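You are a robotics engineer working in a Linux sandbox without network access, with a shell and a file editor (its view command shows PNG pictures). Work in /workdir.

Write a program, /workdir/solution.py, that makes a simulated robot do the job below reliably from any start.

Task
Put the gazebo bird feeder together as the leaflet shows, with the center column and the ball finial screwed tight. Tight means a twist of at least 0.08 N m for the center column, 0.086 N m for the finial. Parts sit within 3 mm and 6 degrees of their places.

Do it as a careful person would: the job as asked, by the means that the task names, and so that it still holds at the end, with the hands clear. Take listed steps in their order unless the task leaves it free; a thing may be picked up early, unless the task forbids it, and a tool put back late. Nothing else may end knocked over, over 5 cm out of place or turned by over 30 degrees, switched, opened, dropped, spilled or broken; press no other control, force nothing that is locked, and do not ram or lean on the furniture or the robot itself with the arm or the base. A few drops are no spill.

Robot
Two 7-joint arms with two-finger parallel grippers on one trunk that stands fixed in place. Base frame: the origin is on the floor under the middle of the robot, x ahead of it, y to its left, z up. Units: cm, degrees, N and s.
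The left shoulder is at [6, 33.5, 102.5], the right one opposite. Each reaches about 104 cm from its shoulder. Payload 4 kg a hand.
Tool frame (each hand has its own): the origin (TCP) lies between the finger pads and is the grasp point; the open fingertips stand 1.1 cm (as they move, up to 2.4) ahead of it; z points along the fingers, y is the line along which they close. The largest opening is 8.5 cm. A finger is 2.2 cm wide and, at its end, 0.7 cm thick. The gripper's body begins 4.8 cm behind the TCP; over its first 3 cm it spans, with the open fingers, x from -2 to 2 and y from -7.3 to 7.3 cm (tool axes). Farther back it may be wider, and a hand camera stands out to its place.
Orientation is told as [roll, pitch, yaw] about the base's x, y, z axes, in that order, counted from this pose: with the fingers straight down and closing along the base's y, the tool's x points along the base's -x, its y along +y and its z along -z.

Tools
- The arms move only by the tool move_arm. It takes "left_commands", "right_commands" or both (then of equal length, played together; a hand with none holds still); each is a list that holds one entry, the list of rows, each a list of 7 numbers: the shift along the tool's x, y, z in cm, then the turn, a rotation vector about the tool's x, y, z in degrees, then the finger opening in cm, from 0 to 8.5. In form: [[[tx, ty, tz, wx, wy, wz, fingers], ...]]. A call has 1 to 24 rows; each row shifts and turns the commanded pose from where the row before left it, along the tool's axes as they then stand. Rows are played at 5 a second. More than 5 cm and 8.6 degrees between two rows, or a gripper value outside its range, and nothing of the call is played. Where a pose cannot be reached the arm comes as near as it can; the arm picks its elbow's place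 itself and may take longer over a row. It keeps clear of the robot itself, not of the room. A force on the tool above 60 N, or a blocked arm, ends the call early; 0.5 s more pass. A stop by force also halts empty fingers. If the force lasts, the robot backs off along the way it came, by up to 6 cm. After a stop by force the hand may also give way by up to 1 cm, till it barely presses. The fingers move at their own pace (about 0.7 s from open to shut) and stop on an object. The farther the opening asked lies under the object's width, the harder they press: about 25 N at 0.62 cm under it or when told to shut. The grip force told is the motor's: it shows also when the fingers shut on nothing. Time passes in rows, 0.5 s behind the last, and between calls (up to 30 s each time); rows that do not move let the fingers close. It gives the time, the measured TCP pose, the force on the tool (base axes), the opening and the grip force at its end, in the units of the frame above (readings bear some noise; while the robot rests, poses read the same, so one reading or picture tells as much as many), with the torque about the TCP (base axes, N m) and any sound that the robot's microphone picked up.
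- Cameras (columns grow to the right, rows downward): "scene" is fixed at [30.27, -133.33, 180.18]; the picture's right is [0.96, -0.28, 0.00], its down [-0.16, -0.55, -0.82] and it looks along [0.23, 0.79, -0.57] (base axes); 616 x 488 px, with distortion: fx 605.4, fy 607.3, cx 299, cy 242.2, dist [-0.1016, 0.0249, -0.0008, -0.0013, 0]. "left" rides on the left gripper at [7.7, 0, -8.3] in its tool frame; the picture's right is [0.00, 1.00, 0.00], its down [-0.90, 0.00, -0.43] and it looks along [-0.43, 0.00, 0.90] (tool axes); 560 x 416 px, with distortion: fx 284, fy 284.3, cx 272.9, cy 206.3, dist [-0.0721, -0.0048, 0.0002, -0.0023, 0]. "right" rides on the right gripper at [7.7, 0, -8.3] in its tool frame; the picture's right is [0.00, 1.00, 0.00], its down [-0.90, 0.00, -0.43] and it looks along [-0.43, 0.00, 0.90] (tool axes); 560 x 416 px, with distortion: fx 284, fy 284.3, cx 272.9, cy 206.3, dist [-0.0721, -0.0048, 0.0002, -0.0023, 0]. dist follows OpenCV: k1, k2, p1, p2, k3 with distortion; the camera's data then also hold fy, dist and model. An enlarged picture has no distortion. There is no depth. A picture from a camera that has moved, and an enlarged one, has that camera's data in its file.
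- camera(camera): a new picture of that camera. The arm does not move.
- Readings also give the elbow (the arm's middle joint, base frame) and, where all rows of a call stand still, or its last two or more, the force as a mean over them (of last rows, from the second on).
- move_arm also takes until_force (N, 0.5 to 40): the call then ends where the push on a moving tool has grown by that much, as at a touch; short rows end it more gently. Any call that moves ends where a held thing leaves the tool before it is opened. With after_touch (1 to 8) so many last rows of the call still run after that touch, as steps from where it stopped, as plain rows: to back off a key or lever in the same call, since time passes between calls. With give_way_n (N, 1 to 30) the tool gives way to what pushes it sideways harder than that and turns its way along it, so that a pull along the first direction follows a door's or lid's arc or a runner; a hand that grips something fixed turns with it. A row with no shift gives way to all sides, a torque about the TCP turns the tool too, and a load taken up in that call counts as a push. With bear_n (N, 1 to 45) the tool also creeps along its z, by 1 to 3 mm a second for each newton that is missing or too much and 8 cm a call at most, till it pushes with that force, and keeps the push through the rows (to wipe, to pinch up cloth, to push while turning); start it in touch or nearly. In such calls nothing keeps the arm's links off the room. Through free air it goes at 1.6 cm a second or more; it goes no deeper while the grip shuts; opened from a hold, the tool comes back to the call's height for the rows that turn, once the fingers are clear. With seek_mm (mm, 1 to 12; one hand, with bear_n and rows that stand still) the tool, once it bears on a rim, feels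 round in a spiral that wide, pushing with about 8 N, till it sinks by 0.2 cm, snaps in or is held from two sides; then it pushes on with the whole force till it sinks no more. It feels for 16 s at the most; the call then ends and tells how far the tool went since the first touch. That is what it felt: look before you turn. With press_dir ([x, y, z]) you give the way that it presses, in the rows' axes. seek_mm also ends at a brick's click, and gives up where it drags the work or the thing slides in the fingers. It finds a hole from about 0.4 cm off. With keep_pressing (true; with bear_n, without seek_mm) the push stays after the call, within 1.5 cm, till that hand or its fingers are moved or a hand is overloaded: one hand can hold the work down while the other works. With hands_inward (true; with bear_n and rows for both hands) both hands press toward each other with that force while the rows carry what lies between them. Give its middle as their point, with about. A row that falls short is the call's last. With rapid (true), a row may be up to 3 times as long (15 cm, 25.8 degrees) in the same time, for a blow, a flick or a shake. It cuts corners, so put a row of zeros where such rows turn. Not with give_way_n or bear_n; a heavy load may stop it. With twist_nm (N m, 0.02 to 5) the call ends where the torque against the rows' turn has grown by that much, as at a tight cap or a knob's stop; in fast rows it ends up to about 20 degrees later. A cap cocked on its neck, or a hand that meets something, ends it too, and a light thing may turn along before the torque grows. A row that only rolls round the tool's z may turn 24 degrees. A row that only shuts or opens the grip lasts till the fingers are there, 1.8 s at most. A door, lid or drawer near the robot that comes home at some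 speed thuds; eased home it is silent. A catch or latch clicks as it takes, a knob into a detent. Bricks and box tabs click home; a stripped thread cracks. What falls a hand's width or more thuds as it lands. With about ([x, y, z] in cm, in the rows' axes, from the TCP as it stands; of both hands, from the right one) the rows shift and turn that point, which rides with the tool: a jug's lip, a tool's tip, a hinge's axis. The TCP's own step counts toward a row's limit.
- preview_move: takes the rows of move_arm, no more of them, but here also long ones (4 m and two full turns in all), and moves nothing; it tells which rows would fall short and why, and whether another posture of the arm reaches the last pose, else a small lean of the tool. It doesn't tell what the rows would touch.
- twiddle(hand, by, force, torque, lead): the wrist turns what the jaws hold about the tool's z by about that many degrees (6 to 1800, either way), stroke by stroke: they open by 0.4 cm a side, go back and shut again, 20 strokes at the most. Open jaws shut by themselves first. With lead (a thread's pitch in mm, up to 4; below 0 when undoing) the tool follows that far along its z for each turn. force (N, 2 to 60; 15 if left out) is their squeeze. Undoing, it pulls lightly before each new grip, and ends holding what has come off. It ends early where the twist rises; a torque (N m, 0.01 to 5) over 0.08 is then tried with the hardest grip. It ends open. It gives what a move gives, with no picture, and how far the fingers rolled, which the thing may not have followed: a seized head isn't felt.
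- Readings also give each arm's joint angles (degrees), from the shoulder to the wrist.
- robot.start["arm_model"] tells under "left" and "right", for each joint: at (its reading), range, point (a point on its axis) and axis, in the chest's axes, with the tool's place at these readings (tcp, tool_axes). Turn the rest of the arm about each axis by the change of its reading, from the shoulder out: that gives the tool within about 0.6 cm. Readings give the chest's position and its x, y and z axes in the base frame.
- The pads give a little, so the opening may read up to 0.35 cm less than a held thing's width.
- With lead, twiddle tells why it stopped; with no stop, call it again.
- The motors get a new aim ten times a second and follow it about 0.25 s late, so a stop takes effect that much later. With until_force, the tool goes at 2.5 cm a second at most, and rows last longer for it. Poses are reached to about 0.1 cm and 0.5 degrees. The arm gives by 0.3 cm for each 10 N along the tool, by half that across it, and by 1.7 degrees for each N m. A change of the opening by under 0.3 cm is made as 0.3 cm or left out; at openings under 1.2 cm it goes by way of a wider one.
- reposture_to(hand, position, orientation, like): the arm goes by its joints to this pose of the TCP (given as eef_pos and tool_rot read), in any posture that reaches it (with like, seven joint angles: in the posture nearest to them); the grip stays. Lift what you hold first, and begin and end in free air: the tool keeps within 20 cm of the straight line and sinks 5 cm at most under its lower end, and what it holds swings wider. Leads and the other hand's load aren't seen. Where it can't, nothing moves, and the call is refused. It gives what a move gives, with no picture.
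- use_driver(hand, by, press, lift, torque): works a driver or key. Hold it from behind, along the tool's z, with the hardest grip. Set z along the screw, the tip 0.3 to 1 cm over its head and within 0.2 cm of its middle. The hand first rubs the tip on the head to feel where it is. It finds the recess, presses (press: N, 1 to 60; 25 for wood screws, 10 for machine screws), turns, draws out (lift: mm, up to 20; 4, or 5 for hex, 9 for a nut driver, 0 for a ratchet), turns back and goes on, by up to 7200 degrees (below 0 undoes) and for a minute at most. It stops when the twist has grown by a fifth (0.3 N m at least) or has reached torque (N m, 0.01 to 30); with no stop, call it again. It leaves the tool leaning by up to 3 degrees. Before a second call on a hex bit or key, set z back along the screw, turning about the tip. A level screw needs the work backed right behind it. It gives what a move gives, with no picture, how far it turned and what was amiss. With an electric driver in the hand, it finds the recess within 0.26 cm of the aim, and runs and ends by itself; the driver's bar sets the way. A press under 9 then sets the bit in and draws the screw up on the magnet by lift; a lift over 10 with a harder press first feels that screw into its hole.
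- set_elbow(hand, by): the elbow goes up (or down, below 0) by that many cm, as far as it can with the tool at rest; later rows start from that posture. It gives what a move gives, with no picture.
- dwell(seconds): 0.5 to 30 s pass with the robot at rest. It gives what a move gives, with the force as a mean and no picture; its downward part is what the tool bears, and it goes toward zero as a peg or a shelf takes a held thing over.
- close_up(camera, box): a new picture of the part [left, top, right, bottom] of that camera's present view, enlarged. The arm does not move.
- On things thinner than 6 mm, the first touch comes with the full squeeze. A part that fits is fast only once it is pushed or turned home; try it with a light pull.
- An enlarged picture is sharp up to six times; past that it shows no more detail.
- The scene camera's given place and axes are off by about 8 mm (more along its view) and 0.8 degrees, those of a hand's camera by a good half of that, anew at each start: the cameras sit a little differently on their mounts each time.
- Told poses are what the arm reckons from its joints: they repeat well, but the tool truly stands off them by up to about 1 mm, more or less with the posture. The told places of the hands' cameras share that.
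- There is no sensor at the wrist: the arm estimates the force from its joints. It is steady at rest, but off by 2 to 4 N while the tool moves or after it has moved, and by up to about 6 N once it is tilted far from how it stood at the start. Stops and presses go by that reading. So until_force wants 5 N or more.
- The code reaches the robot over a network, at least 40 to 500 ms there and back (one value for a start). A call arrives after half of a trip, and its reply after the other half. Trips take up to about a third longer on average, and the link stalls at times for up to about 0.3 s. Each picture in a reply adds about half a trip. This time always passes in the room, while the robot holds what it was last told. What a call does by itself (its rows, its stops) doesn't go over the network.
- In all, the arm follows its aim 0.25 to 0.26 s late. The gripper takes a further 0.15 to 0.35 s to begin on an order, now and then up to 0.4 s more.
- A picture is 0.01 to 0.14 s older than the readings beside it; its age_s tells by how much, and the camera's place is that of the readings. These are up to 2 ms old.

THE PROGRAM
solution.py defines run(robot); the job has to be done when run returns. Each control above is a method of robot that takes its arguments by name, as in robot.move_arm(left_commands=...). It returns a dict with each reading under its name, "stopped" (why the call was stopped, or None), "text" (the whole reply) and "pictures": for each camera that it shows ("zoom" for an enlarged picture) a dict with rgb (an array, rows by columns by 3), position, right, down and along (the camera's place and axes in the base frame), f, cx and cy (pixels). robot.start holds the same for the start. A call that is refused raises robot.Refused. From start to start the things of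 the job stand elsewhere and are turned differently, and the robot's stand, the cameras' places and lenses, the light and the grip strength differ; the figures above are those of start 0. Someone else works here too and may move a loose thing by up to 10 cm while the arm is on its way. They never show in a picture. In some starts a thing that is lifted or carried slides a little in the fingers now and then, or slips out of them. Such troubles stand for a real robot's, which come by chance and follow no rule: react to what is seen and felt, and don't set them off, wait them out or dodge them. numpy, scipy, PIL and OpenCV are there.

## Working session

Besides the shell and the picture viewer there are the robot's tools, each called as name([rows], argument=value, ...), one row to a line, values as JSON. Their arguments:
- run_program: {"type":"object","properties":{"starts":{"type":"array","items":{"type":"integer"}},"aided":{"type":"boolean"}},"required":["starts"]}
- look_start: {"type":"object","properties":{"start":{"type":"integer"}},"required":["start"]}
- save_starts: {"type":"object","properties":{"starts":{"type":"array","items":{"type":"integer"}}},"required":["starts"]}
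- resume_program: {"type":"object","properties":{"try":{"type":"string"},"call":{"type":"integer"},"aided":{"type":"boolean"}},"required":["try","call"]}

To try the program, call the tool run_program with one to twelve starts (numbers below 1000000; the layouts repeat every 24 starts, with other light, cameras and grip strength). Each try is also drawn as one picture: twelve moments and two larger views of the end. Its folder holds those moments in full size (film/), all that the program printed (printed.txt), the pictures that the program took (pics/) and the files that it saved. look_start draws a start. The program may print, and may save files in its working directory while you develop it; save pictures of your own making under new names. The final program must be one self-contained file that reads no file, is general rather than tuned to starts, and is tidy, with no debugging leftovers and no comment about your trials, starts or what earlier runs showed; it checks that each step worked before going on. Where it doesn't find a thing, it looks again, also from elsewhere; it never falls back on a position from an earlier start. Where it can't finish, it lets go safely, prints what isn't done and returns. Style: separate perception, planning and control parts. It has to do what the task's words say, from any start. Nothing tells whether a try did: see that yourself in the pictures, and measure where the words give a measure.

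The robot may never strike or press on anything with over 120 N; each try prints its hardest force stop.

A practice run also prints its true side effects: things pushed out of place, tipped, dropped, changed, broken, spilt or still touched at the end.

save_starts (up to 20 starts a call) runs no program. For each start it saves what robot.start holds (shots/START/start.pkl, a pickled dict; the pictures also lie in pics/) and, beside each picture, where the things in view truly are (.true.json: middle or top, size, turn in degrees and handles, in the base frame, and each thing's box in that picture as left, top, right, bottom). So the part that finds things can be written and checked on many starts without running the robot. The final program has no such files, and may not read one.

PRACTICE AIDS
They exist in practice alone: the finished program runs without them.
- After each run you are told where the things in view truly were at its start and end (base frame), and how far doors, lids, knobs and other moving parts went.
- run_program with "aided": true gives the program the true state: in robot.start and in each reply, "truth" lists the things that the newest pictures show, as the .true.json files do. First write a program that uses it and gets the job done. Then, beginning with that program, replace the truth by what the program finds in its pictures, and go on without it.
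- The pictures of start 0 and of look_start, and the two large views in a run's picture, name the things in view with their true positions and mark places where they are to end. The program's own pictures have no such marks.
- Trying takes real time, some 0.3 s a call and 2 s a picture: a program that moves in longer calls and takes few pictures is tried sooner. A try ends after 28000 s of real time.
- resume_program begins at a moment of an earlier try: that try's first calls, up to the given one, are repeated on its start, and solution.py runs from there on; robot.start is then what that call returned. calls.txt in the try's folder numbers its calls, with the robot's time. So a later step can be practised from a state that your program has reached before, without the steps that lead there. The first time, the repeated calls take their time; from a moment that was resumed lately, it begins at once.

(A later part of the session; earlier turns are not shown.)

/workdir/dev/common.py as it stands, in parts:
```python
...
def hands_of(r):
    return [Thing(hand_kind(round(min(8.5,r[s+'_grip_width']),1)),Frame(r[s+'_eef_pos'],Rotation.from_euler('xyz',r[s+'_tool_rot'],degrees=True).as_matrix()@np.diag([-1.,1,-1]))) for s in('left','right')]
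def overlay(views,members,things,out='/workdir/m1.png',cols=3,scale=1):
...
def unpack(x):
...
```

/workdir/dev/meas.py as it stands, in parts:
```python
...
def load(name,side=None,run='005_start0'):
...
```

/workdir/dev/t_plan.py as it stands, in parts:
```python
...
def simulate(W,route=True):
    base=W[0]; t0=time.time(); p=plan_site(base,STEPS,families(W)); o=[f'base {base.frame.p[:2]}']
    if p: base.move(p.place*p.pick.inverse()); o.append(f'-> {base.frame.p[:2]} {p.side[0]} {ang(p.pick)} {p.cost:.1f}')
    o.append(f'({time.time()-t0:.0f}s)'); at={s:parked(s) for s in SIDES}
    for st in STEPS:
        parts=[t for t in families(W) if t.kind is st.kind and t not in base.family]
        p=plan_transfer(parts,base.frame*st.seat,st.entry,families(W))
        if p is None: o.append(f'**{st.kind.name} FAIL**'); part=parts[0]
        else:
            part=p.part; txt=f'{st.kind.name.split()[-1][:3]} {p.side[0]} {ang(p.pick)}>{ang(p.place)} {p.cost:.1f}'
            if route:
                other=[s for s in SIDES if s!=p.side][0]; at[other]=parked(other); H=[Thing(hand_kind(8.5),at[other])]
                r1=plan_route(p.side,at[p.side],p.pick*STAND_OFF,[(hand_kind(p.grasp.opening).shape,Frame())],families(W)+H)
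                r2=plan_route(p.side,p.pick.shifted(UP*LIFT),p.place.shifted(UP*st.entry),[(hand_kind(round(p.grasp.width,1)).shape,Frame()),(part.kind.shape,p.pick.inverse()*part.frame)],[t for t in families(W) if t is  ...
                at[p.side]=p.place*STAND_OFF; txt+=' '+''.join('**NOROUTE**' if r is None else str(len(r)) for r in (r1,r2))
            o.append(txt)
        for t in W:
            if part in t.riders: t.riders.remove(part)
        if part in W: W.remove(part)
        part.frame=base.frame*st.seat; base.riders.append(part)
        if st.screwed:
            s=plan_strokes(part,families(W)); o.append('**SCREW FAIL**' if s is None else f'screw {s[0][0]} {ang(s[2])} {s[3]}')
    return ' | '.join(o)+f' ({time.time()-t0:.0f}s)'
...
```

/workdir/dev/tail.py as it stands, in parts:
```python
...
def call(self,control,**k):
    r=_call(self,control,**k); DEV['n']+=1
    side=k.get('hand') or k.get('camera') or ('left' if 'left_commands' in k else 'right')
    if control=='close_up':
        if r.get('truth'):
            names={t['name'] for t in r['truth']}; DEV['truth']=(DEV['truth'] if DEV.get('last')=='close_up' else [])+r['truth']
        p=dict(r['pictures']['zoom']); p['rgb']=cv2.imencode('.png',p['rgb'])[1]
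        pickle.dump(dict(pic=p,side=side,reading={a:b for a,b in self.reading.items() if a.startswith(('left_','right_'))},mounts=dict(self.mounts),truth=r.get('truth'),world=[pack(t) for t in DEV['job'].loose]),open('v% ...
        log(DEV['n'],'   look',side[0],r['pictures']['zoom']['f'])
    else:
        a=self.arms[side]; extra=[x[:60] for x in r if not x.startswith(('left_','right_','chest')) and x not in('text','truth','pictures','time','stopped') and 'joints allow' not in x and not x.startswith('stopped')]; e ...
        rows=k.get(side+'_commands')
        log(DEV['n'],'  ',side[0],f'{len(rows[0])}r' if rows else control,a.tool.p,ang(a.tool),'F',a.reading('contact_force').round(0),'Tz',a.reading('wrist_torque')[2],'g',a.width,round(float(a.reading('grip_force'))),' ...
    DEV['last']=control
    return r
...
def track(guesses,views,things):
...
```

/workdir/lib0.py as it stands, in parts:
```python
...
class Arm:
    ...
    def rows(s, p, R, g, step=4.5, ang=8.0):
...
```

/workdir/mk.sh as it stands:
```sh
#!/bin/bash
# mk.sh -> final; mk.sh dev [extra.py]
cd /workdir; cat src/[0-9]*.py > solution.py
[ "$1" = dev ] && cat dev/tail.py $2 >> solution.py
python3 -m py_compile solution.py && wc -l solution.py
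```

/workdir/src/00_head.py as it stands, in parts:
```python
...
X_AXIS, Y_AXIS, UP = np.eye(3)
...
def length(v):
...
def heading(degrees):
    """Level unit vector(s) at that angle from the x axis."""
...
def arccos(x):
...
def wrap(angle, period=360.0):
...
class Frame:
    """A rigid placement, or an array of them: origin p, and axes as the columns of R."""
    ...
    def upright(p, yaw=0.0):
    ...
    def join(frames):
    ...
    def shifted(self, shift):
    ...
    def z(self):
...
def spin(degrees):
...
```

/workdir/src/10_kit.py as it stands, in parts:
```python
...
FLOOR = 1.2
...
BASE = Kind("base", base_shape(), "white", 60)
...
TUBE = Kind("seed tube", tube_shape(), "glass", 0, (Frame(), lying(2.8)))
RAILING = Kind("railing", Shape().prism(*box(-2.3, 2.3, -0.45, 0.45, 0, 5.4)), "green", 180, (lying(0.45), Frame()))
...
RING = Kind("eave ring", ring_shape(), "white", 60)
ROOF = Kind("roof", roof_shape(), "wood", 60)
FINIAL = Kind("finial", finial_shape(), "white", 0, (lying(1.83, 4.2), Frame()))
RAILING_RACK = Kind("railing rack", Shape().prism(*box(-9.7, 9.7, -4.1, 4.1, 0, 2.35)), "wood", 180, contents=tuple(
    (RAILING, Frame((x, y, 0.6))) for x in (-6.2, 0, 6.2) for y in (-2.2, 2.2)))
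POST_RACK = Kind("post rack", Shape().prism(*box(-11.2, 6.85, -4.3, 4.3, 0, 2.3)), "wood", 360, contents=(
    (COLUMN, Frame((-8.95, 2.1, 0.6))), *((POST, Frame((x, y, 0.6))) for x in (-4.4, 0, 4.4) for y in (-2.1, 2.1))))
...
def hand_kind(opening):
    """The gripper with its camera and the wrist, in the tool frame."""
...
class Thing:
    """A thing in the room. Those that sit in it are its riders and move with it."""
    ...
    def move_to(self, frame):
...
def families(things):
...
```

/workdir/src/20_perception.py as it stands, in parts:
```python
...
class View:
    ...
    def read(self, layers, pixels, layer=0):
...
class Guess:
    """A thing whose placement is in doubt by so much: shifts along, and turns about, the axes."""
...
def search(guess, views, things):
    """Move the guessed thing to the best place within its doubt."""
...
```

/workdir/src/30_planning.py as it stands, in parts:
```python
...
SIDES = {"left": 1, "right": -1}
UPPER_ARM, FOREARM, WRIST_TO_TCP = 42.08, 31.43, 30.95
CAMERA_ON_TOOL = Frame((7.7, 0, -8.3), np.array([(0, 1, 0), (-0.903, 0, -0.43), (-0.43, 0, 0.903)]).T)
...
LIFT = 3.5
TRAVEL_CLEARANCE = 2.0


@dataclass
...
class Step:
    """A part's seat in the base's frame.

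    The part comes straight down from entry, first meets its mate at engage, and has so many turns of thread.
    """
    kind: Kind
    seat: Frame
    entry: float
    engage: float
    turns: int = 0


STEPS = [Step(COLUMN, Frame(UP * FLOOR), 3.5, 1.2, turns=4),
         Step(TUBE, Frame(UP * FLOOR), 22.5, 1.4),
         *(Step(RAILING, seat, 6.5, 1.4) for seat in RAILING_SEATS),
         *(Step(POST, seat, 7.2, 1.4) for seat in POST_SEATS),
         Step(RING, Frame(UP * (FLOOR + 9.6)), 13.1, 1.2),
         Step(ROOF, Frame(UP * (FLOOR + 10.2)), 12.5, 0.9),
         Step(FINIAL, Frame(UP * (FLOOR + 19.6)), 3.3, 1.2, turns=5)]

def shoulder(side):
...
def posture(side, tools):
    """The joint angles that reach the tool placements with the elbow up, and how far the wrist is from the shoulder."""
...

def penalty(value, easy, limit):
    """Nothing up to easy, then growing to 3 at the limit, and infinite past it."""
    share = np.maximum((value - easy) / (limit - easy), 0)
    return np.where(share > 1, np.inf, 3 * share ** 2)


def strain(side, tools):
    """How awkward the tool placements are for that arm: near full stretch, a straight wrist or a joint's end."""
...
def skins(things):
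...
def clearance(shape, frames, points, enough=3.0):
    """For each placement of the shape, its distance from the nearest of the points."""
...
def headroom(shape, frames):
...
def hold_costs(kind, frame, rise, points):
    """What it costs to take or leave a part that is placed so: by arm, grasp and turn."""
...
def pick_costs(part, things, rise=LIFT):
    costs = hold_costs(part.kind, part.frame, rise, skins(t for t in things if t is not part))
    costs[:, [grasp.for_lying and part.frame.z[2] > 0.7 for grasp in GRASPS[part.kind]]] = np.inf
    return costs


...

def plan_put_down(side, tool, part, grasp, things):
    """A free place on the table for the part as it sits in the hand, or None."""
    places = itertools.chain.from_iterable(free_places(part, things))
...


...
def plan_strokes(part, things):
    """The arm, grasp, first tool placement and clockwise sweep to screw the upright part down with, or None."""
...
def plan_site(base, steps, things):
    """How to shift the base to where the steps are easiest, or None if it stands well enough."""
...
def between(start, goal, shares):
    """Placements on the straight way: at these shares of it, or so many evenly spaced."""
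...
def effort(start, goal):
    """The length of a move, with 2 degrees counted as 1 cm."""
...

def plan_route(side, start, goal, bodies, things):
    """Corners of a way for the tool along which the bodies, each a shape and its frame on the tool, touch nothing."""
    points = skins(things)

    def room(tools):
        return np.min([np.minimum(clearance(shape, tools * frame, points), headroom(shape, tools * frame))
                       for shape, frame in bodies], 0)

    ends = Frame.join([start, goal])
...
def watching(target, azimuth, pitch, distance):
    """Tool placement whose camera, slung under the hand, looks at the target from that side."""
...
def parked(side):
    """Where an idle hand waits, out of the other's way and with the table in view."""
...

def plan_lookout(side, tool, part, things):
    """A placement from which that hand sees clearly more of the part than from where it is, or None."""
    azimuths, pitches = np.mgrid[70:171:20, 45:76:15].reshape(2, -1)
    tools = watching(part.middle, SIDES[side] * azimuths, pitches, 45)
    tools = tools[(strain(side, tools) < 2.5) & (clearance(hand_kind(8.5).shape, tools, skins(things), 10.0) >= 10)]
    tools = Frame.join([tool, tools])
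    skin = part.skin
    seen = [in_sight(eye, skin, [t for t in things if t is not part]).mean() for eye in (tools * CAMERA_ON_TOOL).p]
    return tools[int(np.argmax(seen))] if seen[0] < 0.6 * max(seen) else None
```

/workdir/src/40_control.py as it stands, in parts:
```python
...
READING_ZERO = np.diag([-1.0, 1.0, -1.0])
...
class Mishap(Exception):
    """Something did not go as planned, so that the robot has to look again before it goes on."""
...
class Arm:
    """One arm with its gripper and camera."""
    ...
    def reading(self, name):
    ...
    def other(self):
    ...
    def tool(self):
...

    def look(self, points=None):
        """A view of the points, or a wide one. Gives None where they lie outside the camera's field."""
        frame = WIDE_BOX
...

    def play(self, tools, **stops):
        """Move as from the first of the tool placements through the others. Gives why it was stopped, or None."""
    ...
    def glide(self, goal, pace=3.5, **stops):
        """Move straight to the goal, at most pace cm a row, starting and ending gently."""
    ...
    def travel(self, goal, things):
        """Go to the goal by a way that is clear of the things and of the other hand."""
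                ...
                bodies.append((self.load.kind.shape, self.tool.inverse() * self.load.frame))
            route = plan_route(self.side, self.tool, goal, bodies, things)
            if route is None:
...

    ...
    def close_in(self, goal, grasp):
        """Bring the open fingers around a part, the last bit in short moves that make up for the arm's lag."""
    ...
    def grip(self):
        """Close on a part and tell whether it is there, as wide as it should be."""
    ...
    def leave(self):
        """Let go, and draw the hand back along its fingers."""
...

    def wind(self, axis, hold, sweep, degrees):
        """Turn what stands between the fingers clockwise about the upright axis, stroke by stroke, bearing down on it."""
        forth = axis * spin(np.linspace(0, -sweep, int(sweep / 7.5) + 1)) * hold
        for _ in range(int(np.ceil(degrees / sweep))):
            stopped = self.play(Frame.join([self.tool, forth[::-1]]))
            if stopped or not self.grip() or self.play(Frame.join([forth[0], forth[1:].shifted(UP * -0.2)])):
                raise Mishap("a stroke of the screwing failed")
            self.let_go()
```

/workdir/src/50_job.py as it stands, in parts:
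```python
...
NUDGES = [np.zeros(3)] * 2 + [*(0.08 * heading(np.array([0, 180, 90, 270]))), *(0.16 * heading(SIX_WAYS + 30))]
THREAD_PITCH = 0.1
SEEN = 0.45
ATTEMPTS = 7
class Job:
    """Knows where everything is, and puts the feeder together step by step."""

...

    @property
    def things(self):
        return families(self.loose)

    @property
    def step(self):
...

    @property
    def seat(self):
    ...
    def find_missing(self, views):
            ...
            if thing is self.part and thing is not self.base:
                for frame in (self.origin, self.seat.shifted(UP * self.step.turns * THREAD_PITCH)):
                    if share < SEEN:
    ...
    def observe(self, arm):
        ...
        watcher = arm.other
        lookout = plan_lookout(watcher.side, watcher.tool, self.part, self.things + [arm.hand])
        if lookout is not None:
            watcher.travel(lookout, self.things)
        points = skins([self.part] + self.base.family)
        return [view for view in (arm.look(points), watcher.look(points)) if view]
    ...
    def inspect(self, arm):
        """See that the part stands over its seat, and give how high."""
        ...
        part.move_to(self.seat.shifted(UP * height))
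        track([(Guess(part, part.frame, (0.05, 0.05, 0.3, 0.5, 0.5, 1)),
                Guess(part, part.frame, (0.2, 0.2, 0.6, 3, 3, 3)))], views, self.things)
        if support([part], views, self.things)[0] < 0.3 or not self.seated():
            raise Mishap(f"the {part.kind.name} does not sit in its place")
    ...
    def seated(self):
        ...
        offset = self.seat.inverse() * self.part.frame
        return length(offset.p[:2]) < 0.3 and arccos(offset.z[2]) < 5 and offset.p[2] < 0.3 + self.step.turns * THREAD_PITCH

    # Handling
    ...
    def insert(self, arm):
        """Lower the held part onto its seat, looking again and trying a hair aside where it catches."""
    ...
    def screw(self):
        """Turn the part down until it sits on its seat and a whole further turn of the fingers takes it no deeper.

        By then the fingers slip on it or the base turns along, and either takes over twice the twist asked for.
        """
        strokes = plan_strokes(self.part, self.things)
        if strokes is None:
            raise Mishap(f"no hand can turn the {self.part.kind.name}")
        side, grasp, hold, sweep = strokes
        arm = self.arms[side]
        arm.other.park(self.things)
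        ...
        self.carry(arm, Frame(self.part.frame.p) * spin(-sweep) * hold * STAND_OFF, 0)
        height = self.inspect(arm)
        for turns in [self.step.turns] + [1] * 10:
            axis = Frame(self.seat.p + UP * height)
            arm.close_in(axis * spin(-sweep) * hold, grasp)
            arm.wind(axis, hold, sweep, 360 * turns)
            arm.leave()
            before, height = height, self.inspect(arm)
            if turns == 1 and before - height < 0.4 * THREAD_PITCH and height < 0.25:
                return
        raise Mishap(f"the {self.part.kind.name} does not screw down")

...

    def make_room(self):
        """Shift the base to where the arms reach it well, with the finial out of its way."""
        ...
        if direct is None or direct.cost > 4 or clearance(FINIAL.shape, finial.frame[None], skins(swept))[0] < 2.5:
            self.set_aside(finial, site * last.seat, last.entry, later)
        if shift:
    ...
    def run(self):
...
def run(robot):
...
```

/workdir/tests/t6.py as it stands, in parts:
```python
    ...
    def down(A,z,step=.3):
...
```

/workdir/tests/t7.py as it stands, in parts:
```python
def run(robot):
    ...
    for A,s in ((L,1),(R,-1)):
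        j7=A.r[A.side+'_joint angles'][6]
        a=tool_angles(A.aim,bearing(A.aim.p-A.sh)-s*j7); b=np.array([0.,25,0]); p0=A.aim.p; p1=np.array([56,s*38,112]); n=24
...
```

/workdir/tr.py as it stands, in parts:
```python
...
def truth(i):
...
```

```bash
cd /workdir; python3 - <<'E'
def edit(p,*pairs):
    s=open(p).read()
    for a,b in pairs:
        assert s.count(a)==1,(p,a,s.count(a)); s=s.replace(a,b)
    open(p,'w').write(s)
open('dev/ed.py','w').write('''def edit(p,*pairs):
    p='/workdir/'+p; s=open(p).read()
    for a,b in pairs:
        assert s.count(a)==1,(p,a,s.count(a)); s=s.replace(a,b)
    open(p,'w').write(s)
''')
edit('src/30_planning.py',
('''TRAVEL_CLEARANCE = 2.0
''','''TRAVEL_CLEARANCE = 2.0
ARM_THICKNESS = 13.0
'''),
('''    The part comes straight down from entry, first meets its mate at engage, and has so many turns of thread.
''','''    The part comes straight down from entry and first meets its mate at engage. If it has a thread, it comes to
    rest that much too high, and about so many turns take it down.
'''),
('''    engage: float
    turns: int = 0
''','''    engage: float
    thread: float = 0.0
    turns: float = 0.0
'''),
('3.5, 1.2, turns=4)','3.5, 1.2, thread=0.5, turns=4)'),
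('Frame(UP * (FLOOR + 19.6)), 3.3, 1.2, turns=5)','Frame(UP * (FLOOR + 19.5)), 3.4, 1.3, thread=0.6, turns=7.5)'),
('''def penalty(value, easy, limit):''','''def limbs(side, tools, elbows=None):
    """Points along the arm's middle line, and its camera. Unless told otherwise, the elbow is up."""
    if elbows is None:
        joints = posture(side, tools)[0]
        lean = heading(joints[..., 1])
        elbows = shoulder(side) + UPPER_ARM * (heading(-SIDES[side] * joints[..., 0]) * lean[..., 1:2] + UP * lean[..., :1])
    chain = [shoulder(side), elbows, tools.p - WRIST_TO_TCP * tools.z, tools.p, (tools * CAMERA_ON_TOOL).p]
    return np.concatenate([np.linspace(a, b, 7, axis=-2) for a, b in zip(chain, chain[1:])], -2)


def arm_gap(side, tools, other_limbs):
    """For each tool placement, the room between this arm and the other."""
    return length(limbs(side, tools)[..., None, :] - other_limbs).min((-1, -2)) - ARM_THICKNESS


def penalty(value, easy, limit):'''),
('''    costs = hold_costs(part.kind, part.frame, rise, skins(t for t in things if t is not part))
''','''    frame = part.frame.shifted(UP * max(0, -headroom(part.kind.shape, part.frame)))
    costs = hold_costs(part.kind, frame, rise, skins(t for t in things if t is not part))
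'''),
('def plan_route(side, start, goal, bodies, things):','def plan_route(side, start, goal, bodies, things, other_limbs):'),
('''                       for shape, frame in bodies], 0)
''','''                       for shape, frame in bodies] + [arm_gap(side, tools, other_limbs)], 0)
'''),
('''def plan_lookout(side, tool, part, things):
    """A placement from which that hand sees clearly more of the part than from where it is, or None."""
    azimuths, pitches = np.mgrid[70:171:20, 45:76:15].reshape(2, -1)
    tools = watching(part.middle, SIDES[side] * azimuths, pitches, 45)
    tools = tools[(strain(side, tools) < 2.5) & (clearance(hand_kind(8.5).shape, tools, skins(things), 10.0) >= 10)]
    tools = Frame.join([tool, tools])
    skin = part.skin
''','''def plan_lookout(side, tool, part, things, other_limbs):
    """A placement, a straight and roomy way off, from which that hand sees clearly more of the part, or None."""
    points, skin = skins(things), part.skin

    def roomy(way):
        return (strain(side, way).max() < 2.5 and arm_gap(side, way, other_limbs).min() > 8
                and clearance(hand_kind(8.5).shape, way, points, 6.0).min() > 5)

    azimuths, pitches = np.mgrid[70:171:20, 45:76:15].reshape(2, -1)
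    lookouts = watching(part.middle, SIDES[side] * azimuths, pitches, 45)
    tools = Frame.join([tool] + [lookout for lookout in lookouts if roomy(between(tool, lookout, 6))])
'''))
edit('src/40_control.py',
('''    def look(self, points=None):''','''    @property
    def limbs(self):
        return limbs(self.side, self.tool, self.reading("elbow"))

    def look(self, points=None):'''),
('plan_route(self.side, self.tool, goal, bodies, things)','plan_route(self.side, self.tool, goal, bodies, things, self.other.limbs)'),
('''    def wind(self, axis, hold, sweep, degrees):''','''    def wind(self, axis, hold, sweep, strokes):'''),
('''        for _ in range(int(np.ceil(degrees / sweep))):
            stopped = self.play(Frame.join([self.tool, forth[::-1]]))
            if stopped or not self.grip() or self.play(Frame.join([forth[0], forth[1:].shifted(UP * -0.2)])):
''','''        for _ in range(strokes):
            self.play(Frame.join([self.tool, forth[::-1]]))
            if length(self.tool.p - forth[0].p) > 0.2:
                self.glide(forth[0])
            ready = effort(self.tool, forth[0]) < 1.5 and self.grip()
            if not ready or self.play(Frame.join([forth[0], forth[1:].shifted(UP * -0.2)])):
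'''))
edit('src/50_job.py',
('THREAD_PITCH = 0.1\n',''),
('self.seat.shifted(UP * self.step.turns * THREAD_PITCH)','self.seat.shifted(UP * self.step.thread)'),
('''self.part, self.things + [arm.hand])
        if lookout is not None:
            watcher.travel(lookout, self.things)
''','''self.part, self.things + [arm.hand], arm.limbs)
        if lookout is not None:
            watcher.glide(lookout)
'''),
('''        track([(Guess(part, part.frame, (0.05, 0.05, 0.3, 0.5, 0.5, 1)),
                Guess(part, part.frame, (0.2, 0.2, 0.6, 3, 3, 3)))], views, self.things)
''','''        upright = Guess(part, part.frame, (0.06, 0.06, 0.3, 0.4, 0.4, 1))
        if self.step.thread:
            search(upright, views, self.things)
        else:
            track([(upright, Guess(part, part.frame, (0.2, 0.2, 0.6, 3, 3, 3)))], views, self.things)
'''),
('''        return length(offset.p[:2]) < 0.3 and arccos(offset.z[2]) < 5 and offset.p[2] < 0.3 + self.step.turns * THREAD_PITCH
''','''        return max(length(offset.p[:2]), abs(offset.p[2])) < 0.35 + self.step.thread and arccos(offset.z[2]) < 5
'''),
('''        """Turn the part down until it sits on its seat and a whole further turn of the fingers takes it no deeper.
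''','''        """Turn the part down until it sits on its seat and two further turns of the fingers take it no deeper.
'''),
('''        strokes = plan_strokes(self.part, self.things)
        if strokes is None:
            raise Mishap(f"no hand can turn the {self.part.kind.name}")
        side, grasp, hold, sweep = strokes
''','''        plan = plan_strokes(self.part, self.things)
        if plan is None:
            raise Mishap(f"no hand can turn the {self.part.kind.name}")
        side, grasp, hold, sweep = plan
'''),
('''        height = self.inspect(arm)
        for turns in [self.step.turns] + [1] * 10:
            axis = Frame(self.seat.p + UP * height)
            arm.close_in(axis * spin(-sweep) * hold, grasp)
            arm.wind(axis, hold, sweep, 360 * turns)
            arm.leave()
            before, height = height, self.inspect(arm)
            if turns == 1 and before - height < 0.4 * THREAD_PITCH and height < 0.25:
                return
''','''        height, turns, stalls = self.inspect(arm), 0, 0
        while turns < self.step.turns + 8:
            axis, yaw = Frame(self.seat.p + UP * height), self.base.frame.yaw
            strokes = round((720 if height > 0.25 else 360) / sweep)
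            arm.close_in(axis * spin(-sweep) * hold, grasp)
            arm.wind(axis, hold, sweep, strokes)
            arm.leave()
            turns += strokes * sweep / 360
            before, height = height, self.inspect(arm)
            base_turned = abs(wrap(self.base.frame.yaw - yaw, BASE.period)) > 12
            stalls += height < 0.2 and (before - height < 0.04 or base_turned)
            if stalls >= 2 and turns > self.step.turns + 1:
                return
'''))
E
./mk.sh dev; cat > /tmp/rail.py <<'E'
exec(open('/workdir/dev/common.py').read())
S=pickle.load(open('/workdir/runs/020_start1/s0375.pkl','rb')); W=[unpack(x) for x in S['world']]
for t in W: print(t.kind.name,t.frame.p,round(float(t.frame.yaw)),len(t.riders))
things=families(W); base=W[0]; st=STEPS[S['steps'][0]]; print(S['steps'], (base.frame*st.seat).p)
for r in things:
    if r.kind is RAILING and r not in base.riders: print(r.frame.p, pick_costs(r,things).min(2)[:,:6].round(1).tolist())
print(hold_costs(RAILING,base.frame*st.seat,st.entry,skins(things))[:,:6].round(1).tolist())
E
python3 /tmp/rail.py
```

```text
1810 solution.py
base [66.01 -4.3  73.85] 12 6
eave ring [ 68.36 -48.53  74.02] 45 0
roof [76.28 20.47 74.06] 19 0
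railing rack [ 56.75 -23.67  73.92] 77 1
post rack [55.06 14.79 73.97] -93 6
finial [63.98 37.93 73.98] 0 0
railing [ 71.79 -27.74  74.  ] 45 0
[6, 7, 8, 9, 10, 11, 12, 13, 14, 15, 16] [ 67.32 -10.39  75.06]
[ 60.25 -18.1   74.52] [[inf, inf, inf, inf, inf, inf], [0.4, 0.5, 0.9, 0.6, 1.6, 0.7]]
[ 71.79 -27.74  74.  ] [[inf, inf, inf, inf, inf, inf], [0.8, 1.0, 0.8, 0.8, 1.2, 0.6]]
[[[3.0, inf], [3.1, inf], [1.7, inf], [1.9, inf], [2.4, inf], [2.6, inf]], [[inf, inf], [inf, inf], [inf, inf], [inf, inf], [inf, inf], [inf, inf]]]
```

```bash
cd /workdir; cat >> /tmp/rail.py <<'E'
_sc=site_costs
def site_costs(sites,*a):
    c=_sc(sites,*a); print(len(sites),c[0]); 
    for i in np.argsort(c)[:8]: print(sites.p[i],sites.yaw[i].round(),c[i].round())
    return c
t0=time.time(); p=plan_site(base,[STEPS[i] for i in S['steps']],things); print(p and (p.side,p.goal.p,p.goal.yaw),time.time()-t0)
print(clearance(BASE.shape,base.frame[None],skins([t for t in things if t not in base.family]),10.))
E
python3 /tmp/rail.py | tail -12; cat tr.py; ls shots; ls runs/0{14,16,20}*/s00[12]*.pkl
```

```text
[[[3.0, inf], [3.1, inf], [1.7, inf], [1.9, inf], [2.4, inf], [2.6, inf]], [[inf, inf], [inf, inf], [inf, inf], [inf, inf], [inf, inf], [inf, inf]]]
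78 35.842479070148244
[66.01 -2.3  73.85] 17.0 35.0
[64.01 -2.3  73.85] 17.0 36.0
[66.01 -4.3  73.85] 12.0 36.0
[64.01 -2.3  73.85] 27.0 37.0
[66.01 -2.3  73.85] 7.0 39.0
[68.01 -4.3  73.85] 17.0 39.0
[64.01 -2.3  73.85] 7.0 40.0
[68.01 -0.3  73.85] 17.0 41.0
None 2.9282615184783936
[1.23]
import json, pickle, numpy as np
def truth(i):
    seen={}
    for c in ['scene','left','right']:
        d=json.load(open(f'shots/{i}/pics/000_{c}.true.json'))
        for t in d['things']:
            seen[(t['name'],tuple(t.get('centre',t.get('top'))))]=t
    return list(seen.values())
if __name__=='__main__':
  for i in range(12):
    T=truth(i); s=pickle.load(open(f'shots/{i}/start.pkl','rb'))
    o=[]
    for n in sorted(set(t['name'] for t in T)):
        tt=[t for t in T if t['name']==n]
        c=np.mean([t['centre'] for t in tt],0).round(1)
        o.append(f"{n.split()[-1]}{len(tt)} {c[0]},{c[1]} z{tt[0]['foot_top_z']} y{tt[0]['yaw']:.0f}")
    print(i,' | '.join(o)); print('     ',s['left_eef_pos'],s['right_eef_pos'],s['chest position'],s['pictures']['left']['f'],s['pictures']['left']['rgb'].shape,s['pictures']['scene']['position'], set(tuple(t['size']) for t in T)==set(tuple(t['size']) for t in truth(0)))
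0
1
10
11
2
3
4
5
6
7
8
9
runs/014_start0/s0020.pkl
runs/014_start3/s0020.pkl
runs/016_start0/s0020.pkl
runs/016_start3/s0020.pkl
runs/020_start1/s0020.pkl
runs/020_start2/s0019.pkl
runs/020_start4/s0019.pkl
runs/020_start5/s0020.pkl
runs/020_start6/s0019.pkl
runs/020_start9/s0020.pkl
```

```bash
cd /workdir
python3 - <<'E'
import sys; sys.path.insert(0,'.')
from tr import *
for i in range(12):
    T=truth(i); o=[]
    for n in sorted(set(t['name'] for t in T)):
        tt=[t for t in T if t['name']==n]; c=np.mean([t['centre'] for t in tt],0).round()
        o.append(f"{n.split()[-1]} {c[0]:.0f},{c[1]:.0f}"+(f" y{tt[0]['yaw']:.0f}" if len(tt)>1 else ''))
    print(i,' | '.join(o))
E
python3 - <<'E'
import pickle,glob
for f in sorted(glob.glob('/workdir/runs/0[12][60]_*/s00[12]*.pkl')):
    S=pickle.load(open(f,'rb')); print(f[14:25],[(x[1][:2].round().tolist()) for x in S['world'] if x[0]=='finial'])
E
```

```text
0 ring 77,-27 | base 75,-1 | post 56,19 y-98 | railing 58,-17 y-86 | tube 74,14 | roof 73,36
1 ring 68,-48 | base 76,-10 | post 55,15 y-93 | railing 57,-24 y-103 | tube 70,-34 | roof 76,20
2 ring 77,-33 | base 71,6 | post 59,27 y-109 | railing 59,-24 y-82 | tube 73,-12 | roof 80,30
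3 ring 78,-34 | base 68,0 | post 58,25 y-96 | railing 55,-25 y-98 | tube 84,-18 | roof 76,24
4 ring 78,-27 | base 73,0 | post 57,22 y-103 | railing 57,-19 y-87 | tube 55,8 | roof 77,28
5 ring 74,-31 | base 72,5 | post 56,27 y-79 | railing 57,-19 y-76 | tube 78,-15 | roof 85,36
6 ring 72,-24 | base 75,11 | post 55,30 y-90 | railing 56,-6 y-89 | tube 70,-7 | roof 78,45
7 ring 79,-29 | base 73,7 | post 61,28 y-90 | railing 60,-18 y-79 | tube 74,-14 | roof 88,40
8 ring 82,-30 | base 69,10 | post 56,33 y-98 | railing 58,-16 y-103 | tube 71,-10 | roof 75,50
9 ring 79,-42 | base 80,-5 | post 59,4 y-83 | railing 61,-29 y-85 | tube 74,-22 | roof 69,32
10 ring 78,-30 | base 72,9 | post 59,33 y-62 | railing 55,-15 y-86 | tube 78,-14 | roof 81,48
11 ring 78,-34 | base 74,8 | post 56,27 y-94 | railing 56,-20 y-81 | tube 77,-8 | roof 77,37
016_start0/ [[53.0, 1.0]]
016_start3/ [[51.0, -4.0]]
020_start1/ [[55.0, -3.0]]
020_start2/ [[55.0, 7.0]]
020_start4/ [[59.0, -1.0]]
020_start5/ [[56.0, 3.0]]
020_start6/ [[72.0, 25.0]]
020_start9/ [[61.0, -11.0]]
```

```bash
cd /workdir; cat > dev/mock.py <<'E'
# kinematic mock of the whole job on random layouts: python3 dev/mock.py seed...
exec(open('/workdir/dev/common.py').read())
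def layout(rng):
    dy=rng.uniform(-13,13); dx=rng.uniform(-2,3); W=[]
    for k,x,y,yaw in ((BASE,74,2,None),(RING,77,-33,None),(ROOF,78,35,None),(RAILING_RACK,57.5,-20,-90),(POST_RACK,57,23,-90),(TUBE,75,-15,None),(FINIAL,56,1,None)):
        for n in range(500):
            j=1+n/12
            f=Frame.upright((x+dx+rng.uniform(-5,5)*j*(0.6 if yaw else 1),y+dy+rng.uniform(-5,5)*j,74),rng.uniform(0,360) if yaw is None else yaw+rng.uniform(-22,22))*k.rests[0]
            t=Thing(k,f)
            if t.skin[:,0].min()>49 and t.skin[:,0].max()<98 and (not W or clearance(k.shape,f[None],skins(families(W)))[0]>2.0): break
        W.append(t)
    return W
def rd(side,f): return {side+'_eef_pos':f.p,side+'_tool_rot':Rotation.from_matrix(f.R@READING_ZERO).as_euler('xyz',degrees=True),side+'_elbow':limbs(side,f)[6],side+'_joint angles':posture(side,f)[0]}
class Robot:
    class Refused(Exception): pass
    def __init__(s):
        s.t={x:parked(x) for x in SIDES}; s.start={}; s.rows=0
        for x in SIDES: s.start.update(rd(x,s.t[x])); s.start[x+'_grip_width']=8.5
    def move_arm(s,**k):
        side='left' if 'left_commands' in k else 'right'; rows=np.array(k[side+'_commands'][0]); s.rows+=len(rows)+4
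        assert length(rows[:,:3]).max()<5 and length(rows[:,3:6]).max()<8.6 and len(rows)<=24
        for r in rows:
            n=s.t[side]*Frame.step(r[:6])
            if posture(side,n)[1]>73.3: OUT.append('(stretch)'); break
            s.t[side]=n
        a=JOB.arms[side]; w=max(rows[-1,6],a.grasp.width if a.grasp else 0)
        return {**rd(side,s.t[side]),side+'_grip_width':w,'stopped':None}
    def reposture_to(s,**k): return {'stopped':None}
    def set_elbow(s,**k): return {'stopped':None}
Arm.look=lambda *a:None
track=search=fit=lambda *a,**k:None
support=confirm=lambda *a:(1,100)
def wind(self,axis,hold,sweep,strokes):
    j=JOB; h=j.part.frame.p[2]-j.seat.p[2]
    j.base.move_to(Frame.upright(j.base.frame.p+np.r_[RNG.normal(0,.4,2),0],j.base.frame.yaw+RNG.uniform(-30,30))); j.part.move_to(j.seat)
    if OUT[-1][:2]!='sw': OUT.append(f'sw{sweep:.0f}')
Arm.wind=wind
def wrapm(name,txt):
    f=getattr(Job,name)
    def g(self,*a): OUT.append(txt(self,*a)); return f(self,*a)
    setattr(Job,name,g)
wrapm('take',lambda s,t:f'{t.part.kind.name.split()[-1][:3]}-{t.side[0]}{t.cost:.0f}')
wrapm('make_room',lambda s:'[ROOM]' if len(s.steps)<17 else '')
wrapm('set_aside',lambda s,*a:'[aside]')
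wrapm('put_down',lambda s,*a:'[PUTDOWN]')
_print=print
def print(*a): OUT.append('**'+a[0]+'**' if 'together' not in a[0] else 'OK')
def setup(seed):
    global JOB,OUT,RNG
    RNG=np.random.default_rng(seed); OUT=['']; JOB=j=Job(Robot()); j.loose=layout(RNG); j.missing=[]; j.base=j.loose[0]; j.survey=lambda:None; return j
if __name__=='__main__':
  for seed in map(int,sys.argv[1:]):
    j=setup(seed); t0=time.time(); b=j.base.frame.p[:2].round()
    j.run(); _print(seed,b,j.base.frame.p[:2].round(),' '.join(OUT),f'{time.time()-t0:.0f}s',flush=True)
E
timeout 550 python3 dev/mock.py 0 1 2; (nohup python3 dev/mock.py $(seq 3 80) > /tmp/mock1.txt 2>&1 &)
```

```text
0 [69.  1.] [66.  3.]   [aside] fin-r4 bas-r0 col-l0 sw120 tub-r1 rai-l3 rai-r3 rai-r5 rai-l3 rai-r3 rai-r3 pos-r2 pos-r1 pos-l2 pos-l0 pos-l0 pos-l0 rin-r2 roo-l1 fin-r1 sw120 OK 57s
1 [73.  7.] [64.  2.]   [aside] fin-r6 bas-l0 col-l0 sw120 tub-r1 rai-r3 rai-l4 rai-r3 rai-l4 rai-r3 rai-l4 pos-l1 pos-l1 pos-r2 pos-l3 pos-l1 pos-l0 rin-r2 roo-l1 fin-r2 sw105 OK 60s
2 [77. -8.] [65. -9.]   [aside] fin-r4 bas-r0 col-l0 sw120 tub-r1 rai-r3 rai-r4 rai-l3 rai-r2 rai-l4 rai-r3 pos-r1 pos-r1 pos-r2 pos-l1 pos-r1 pos-l0 rin-r1 roo-l1 fin-l1 sw105 OK 52s
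```

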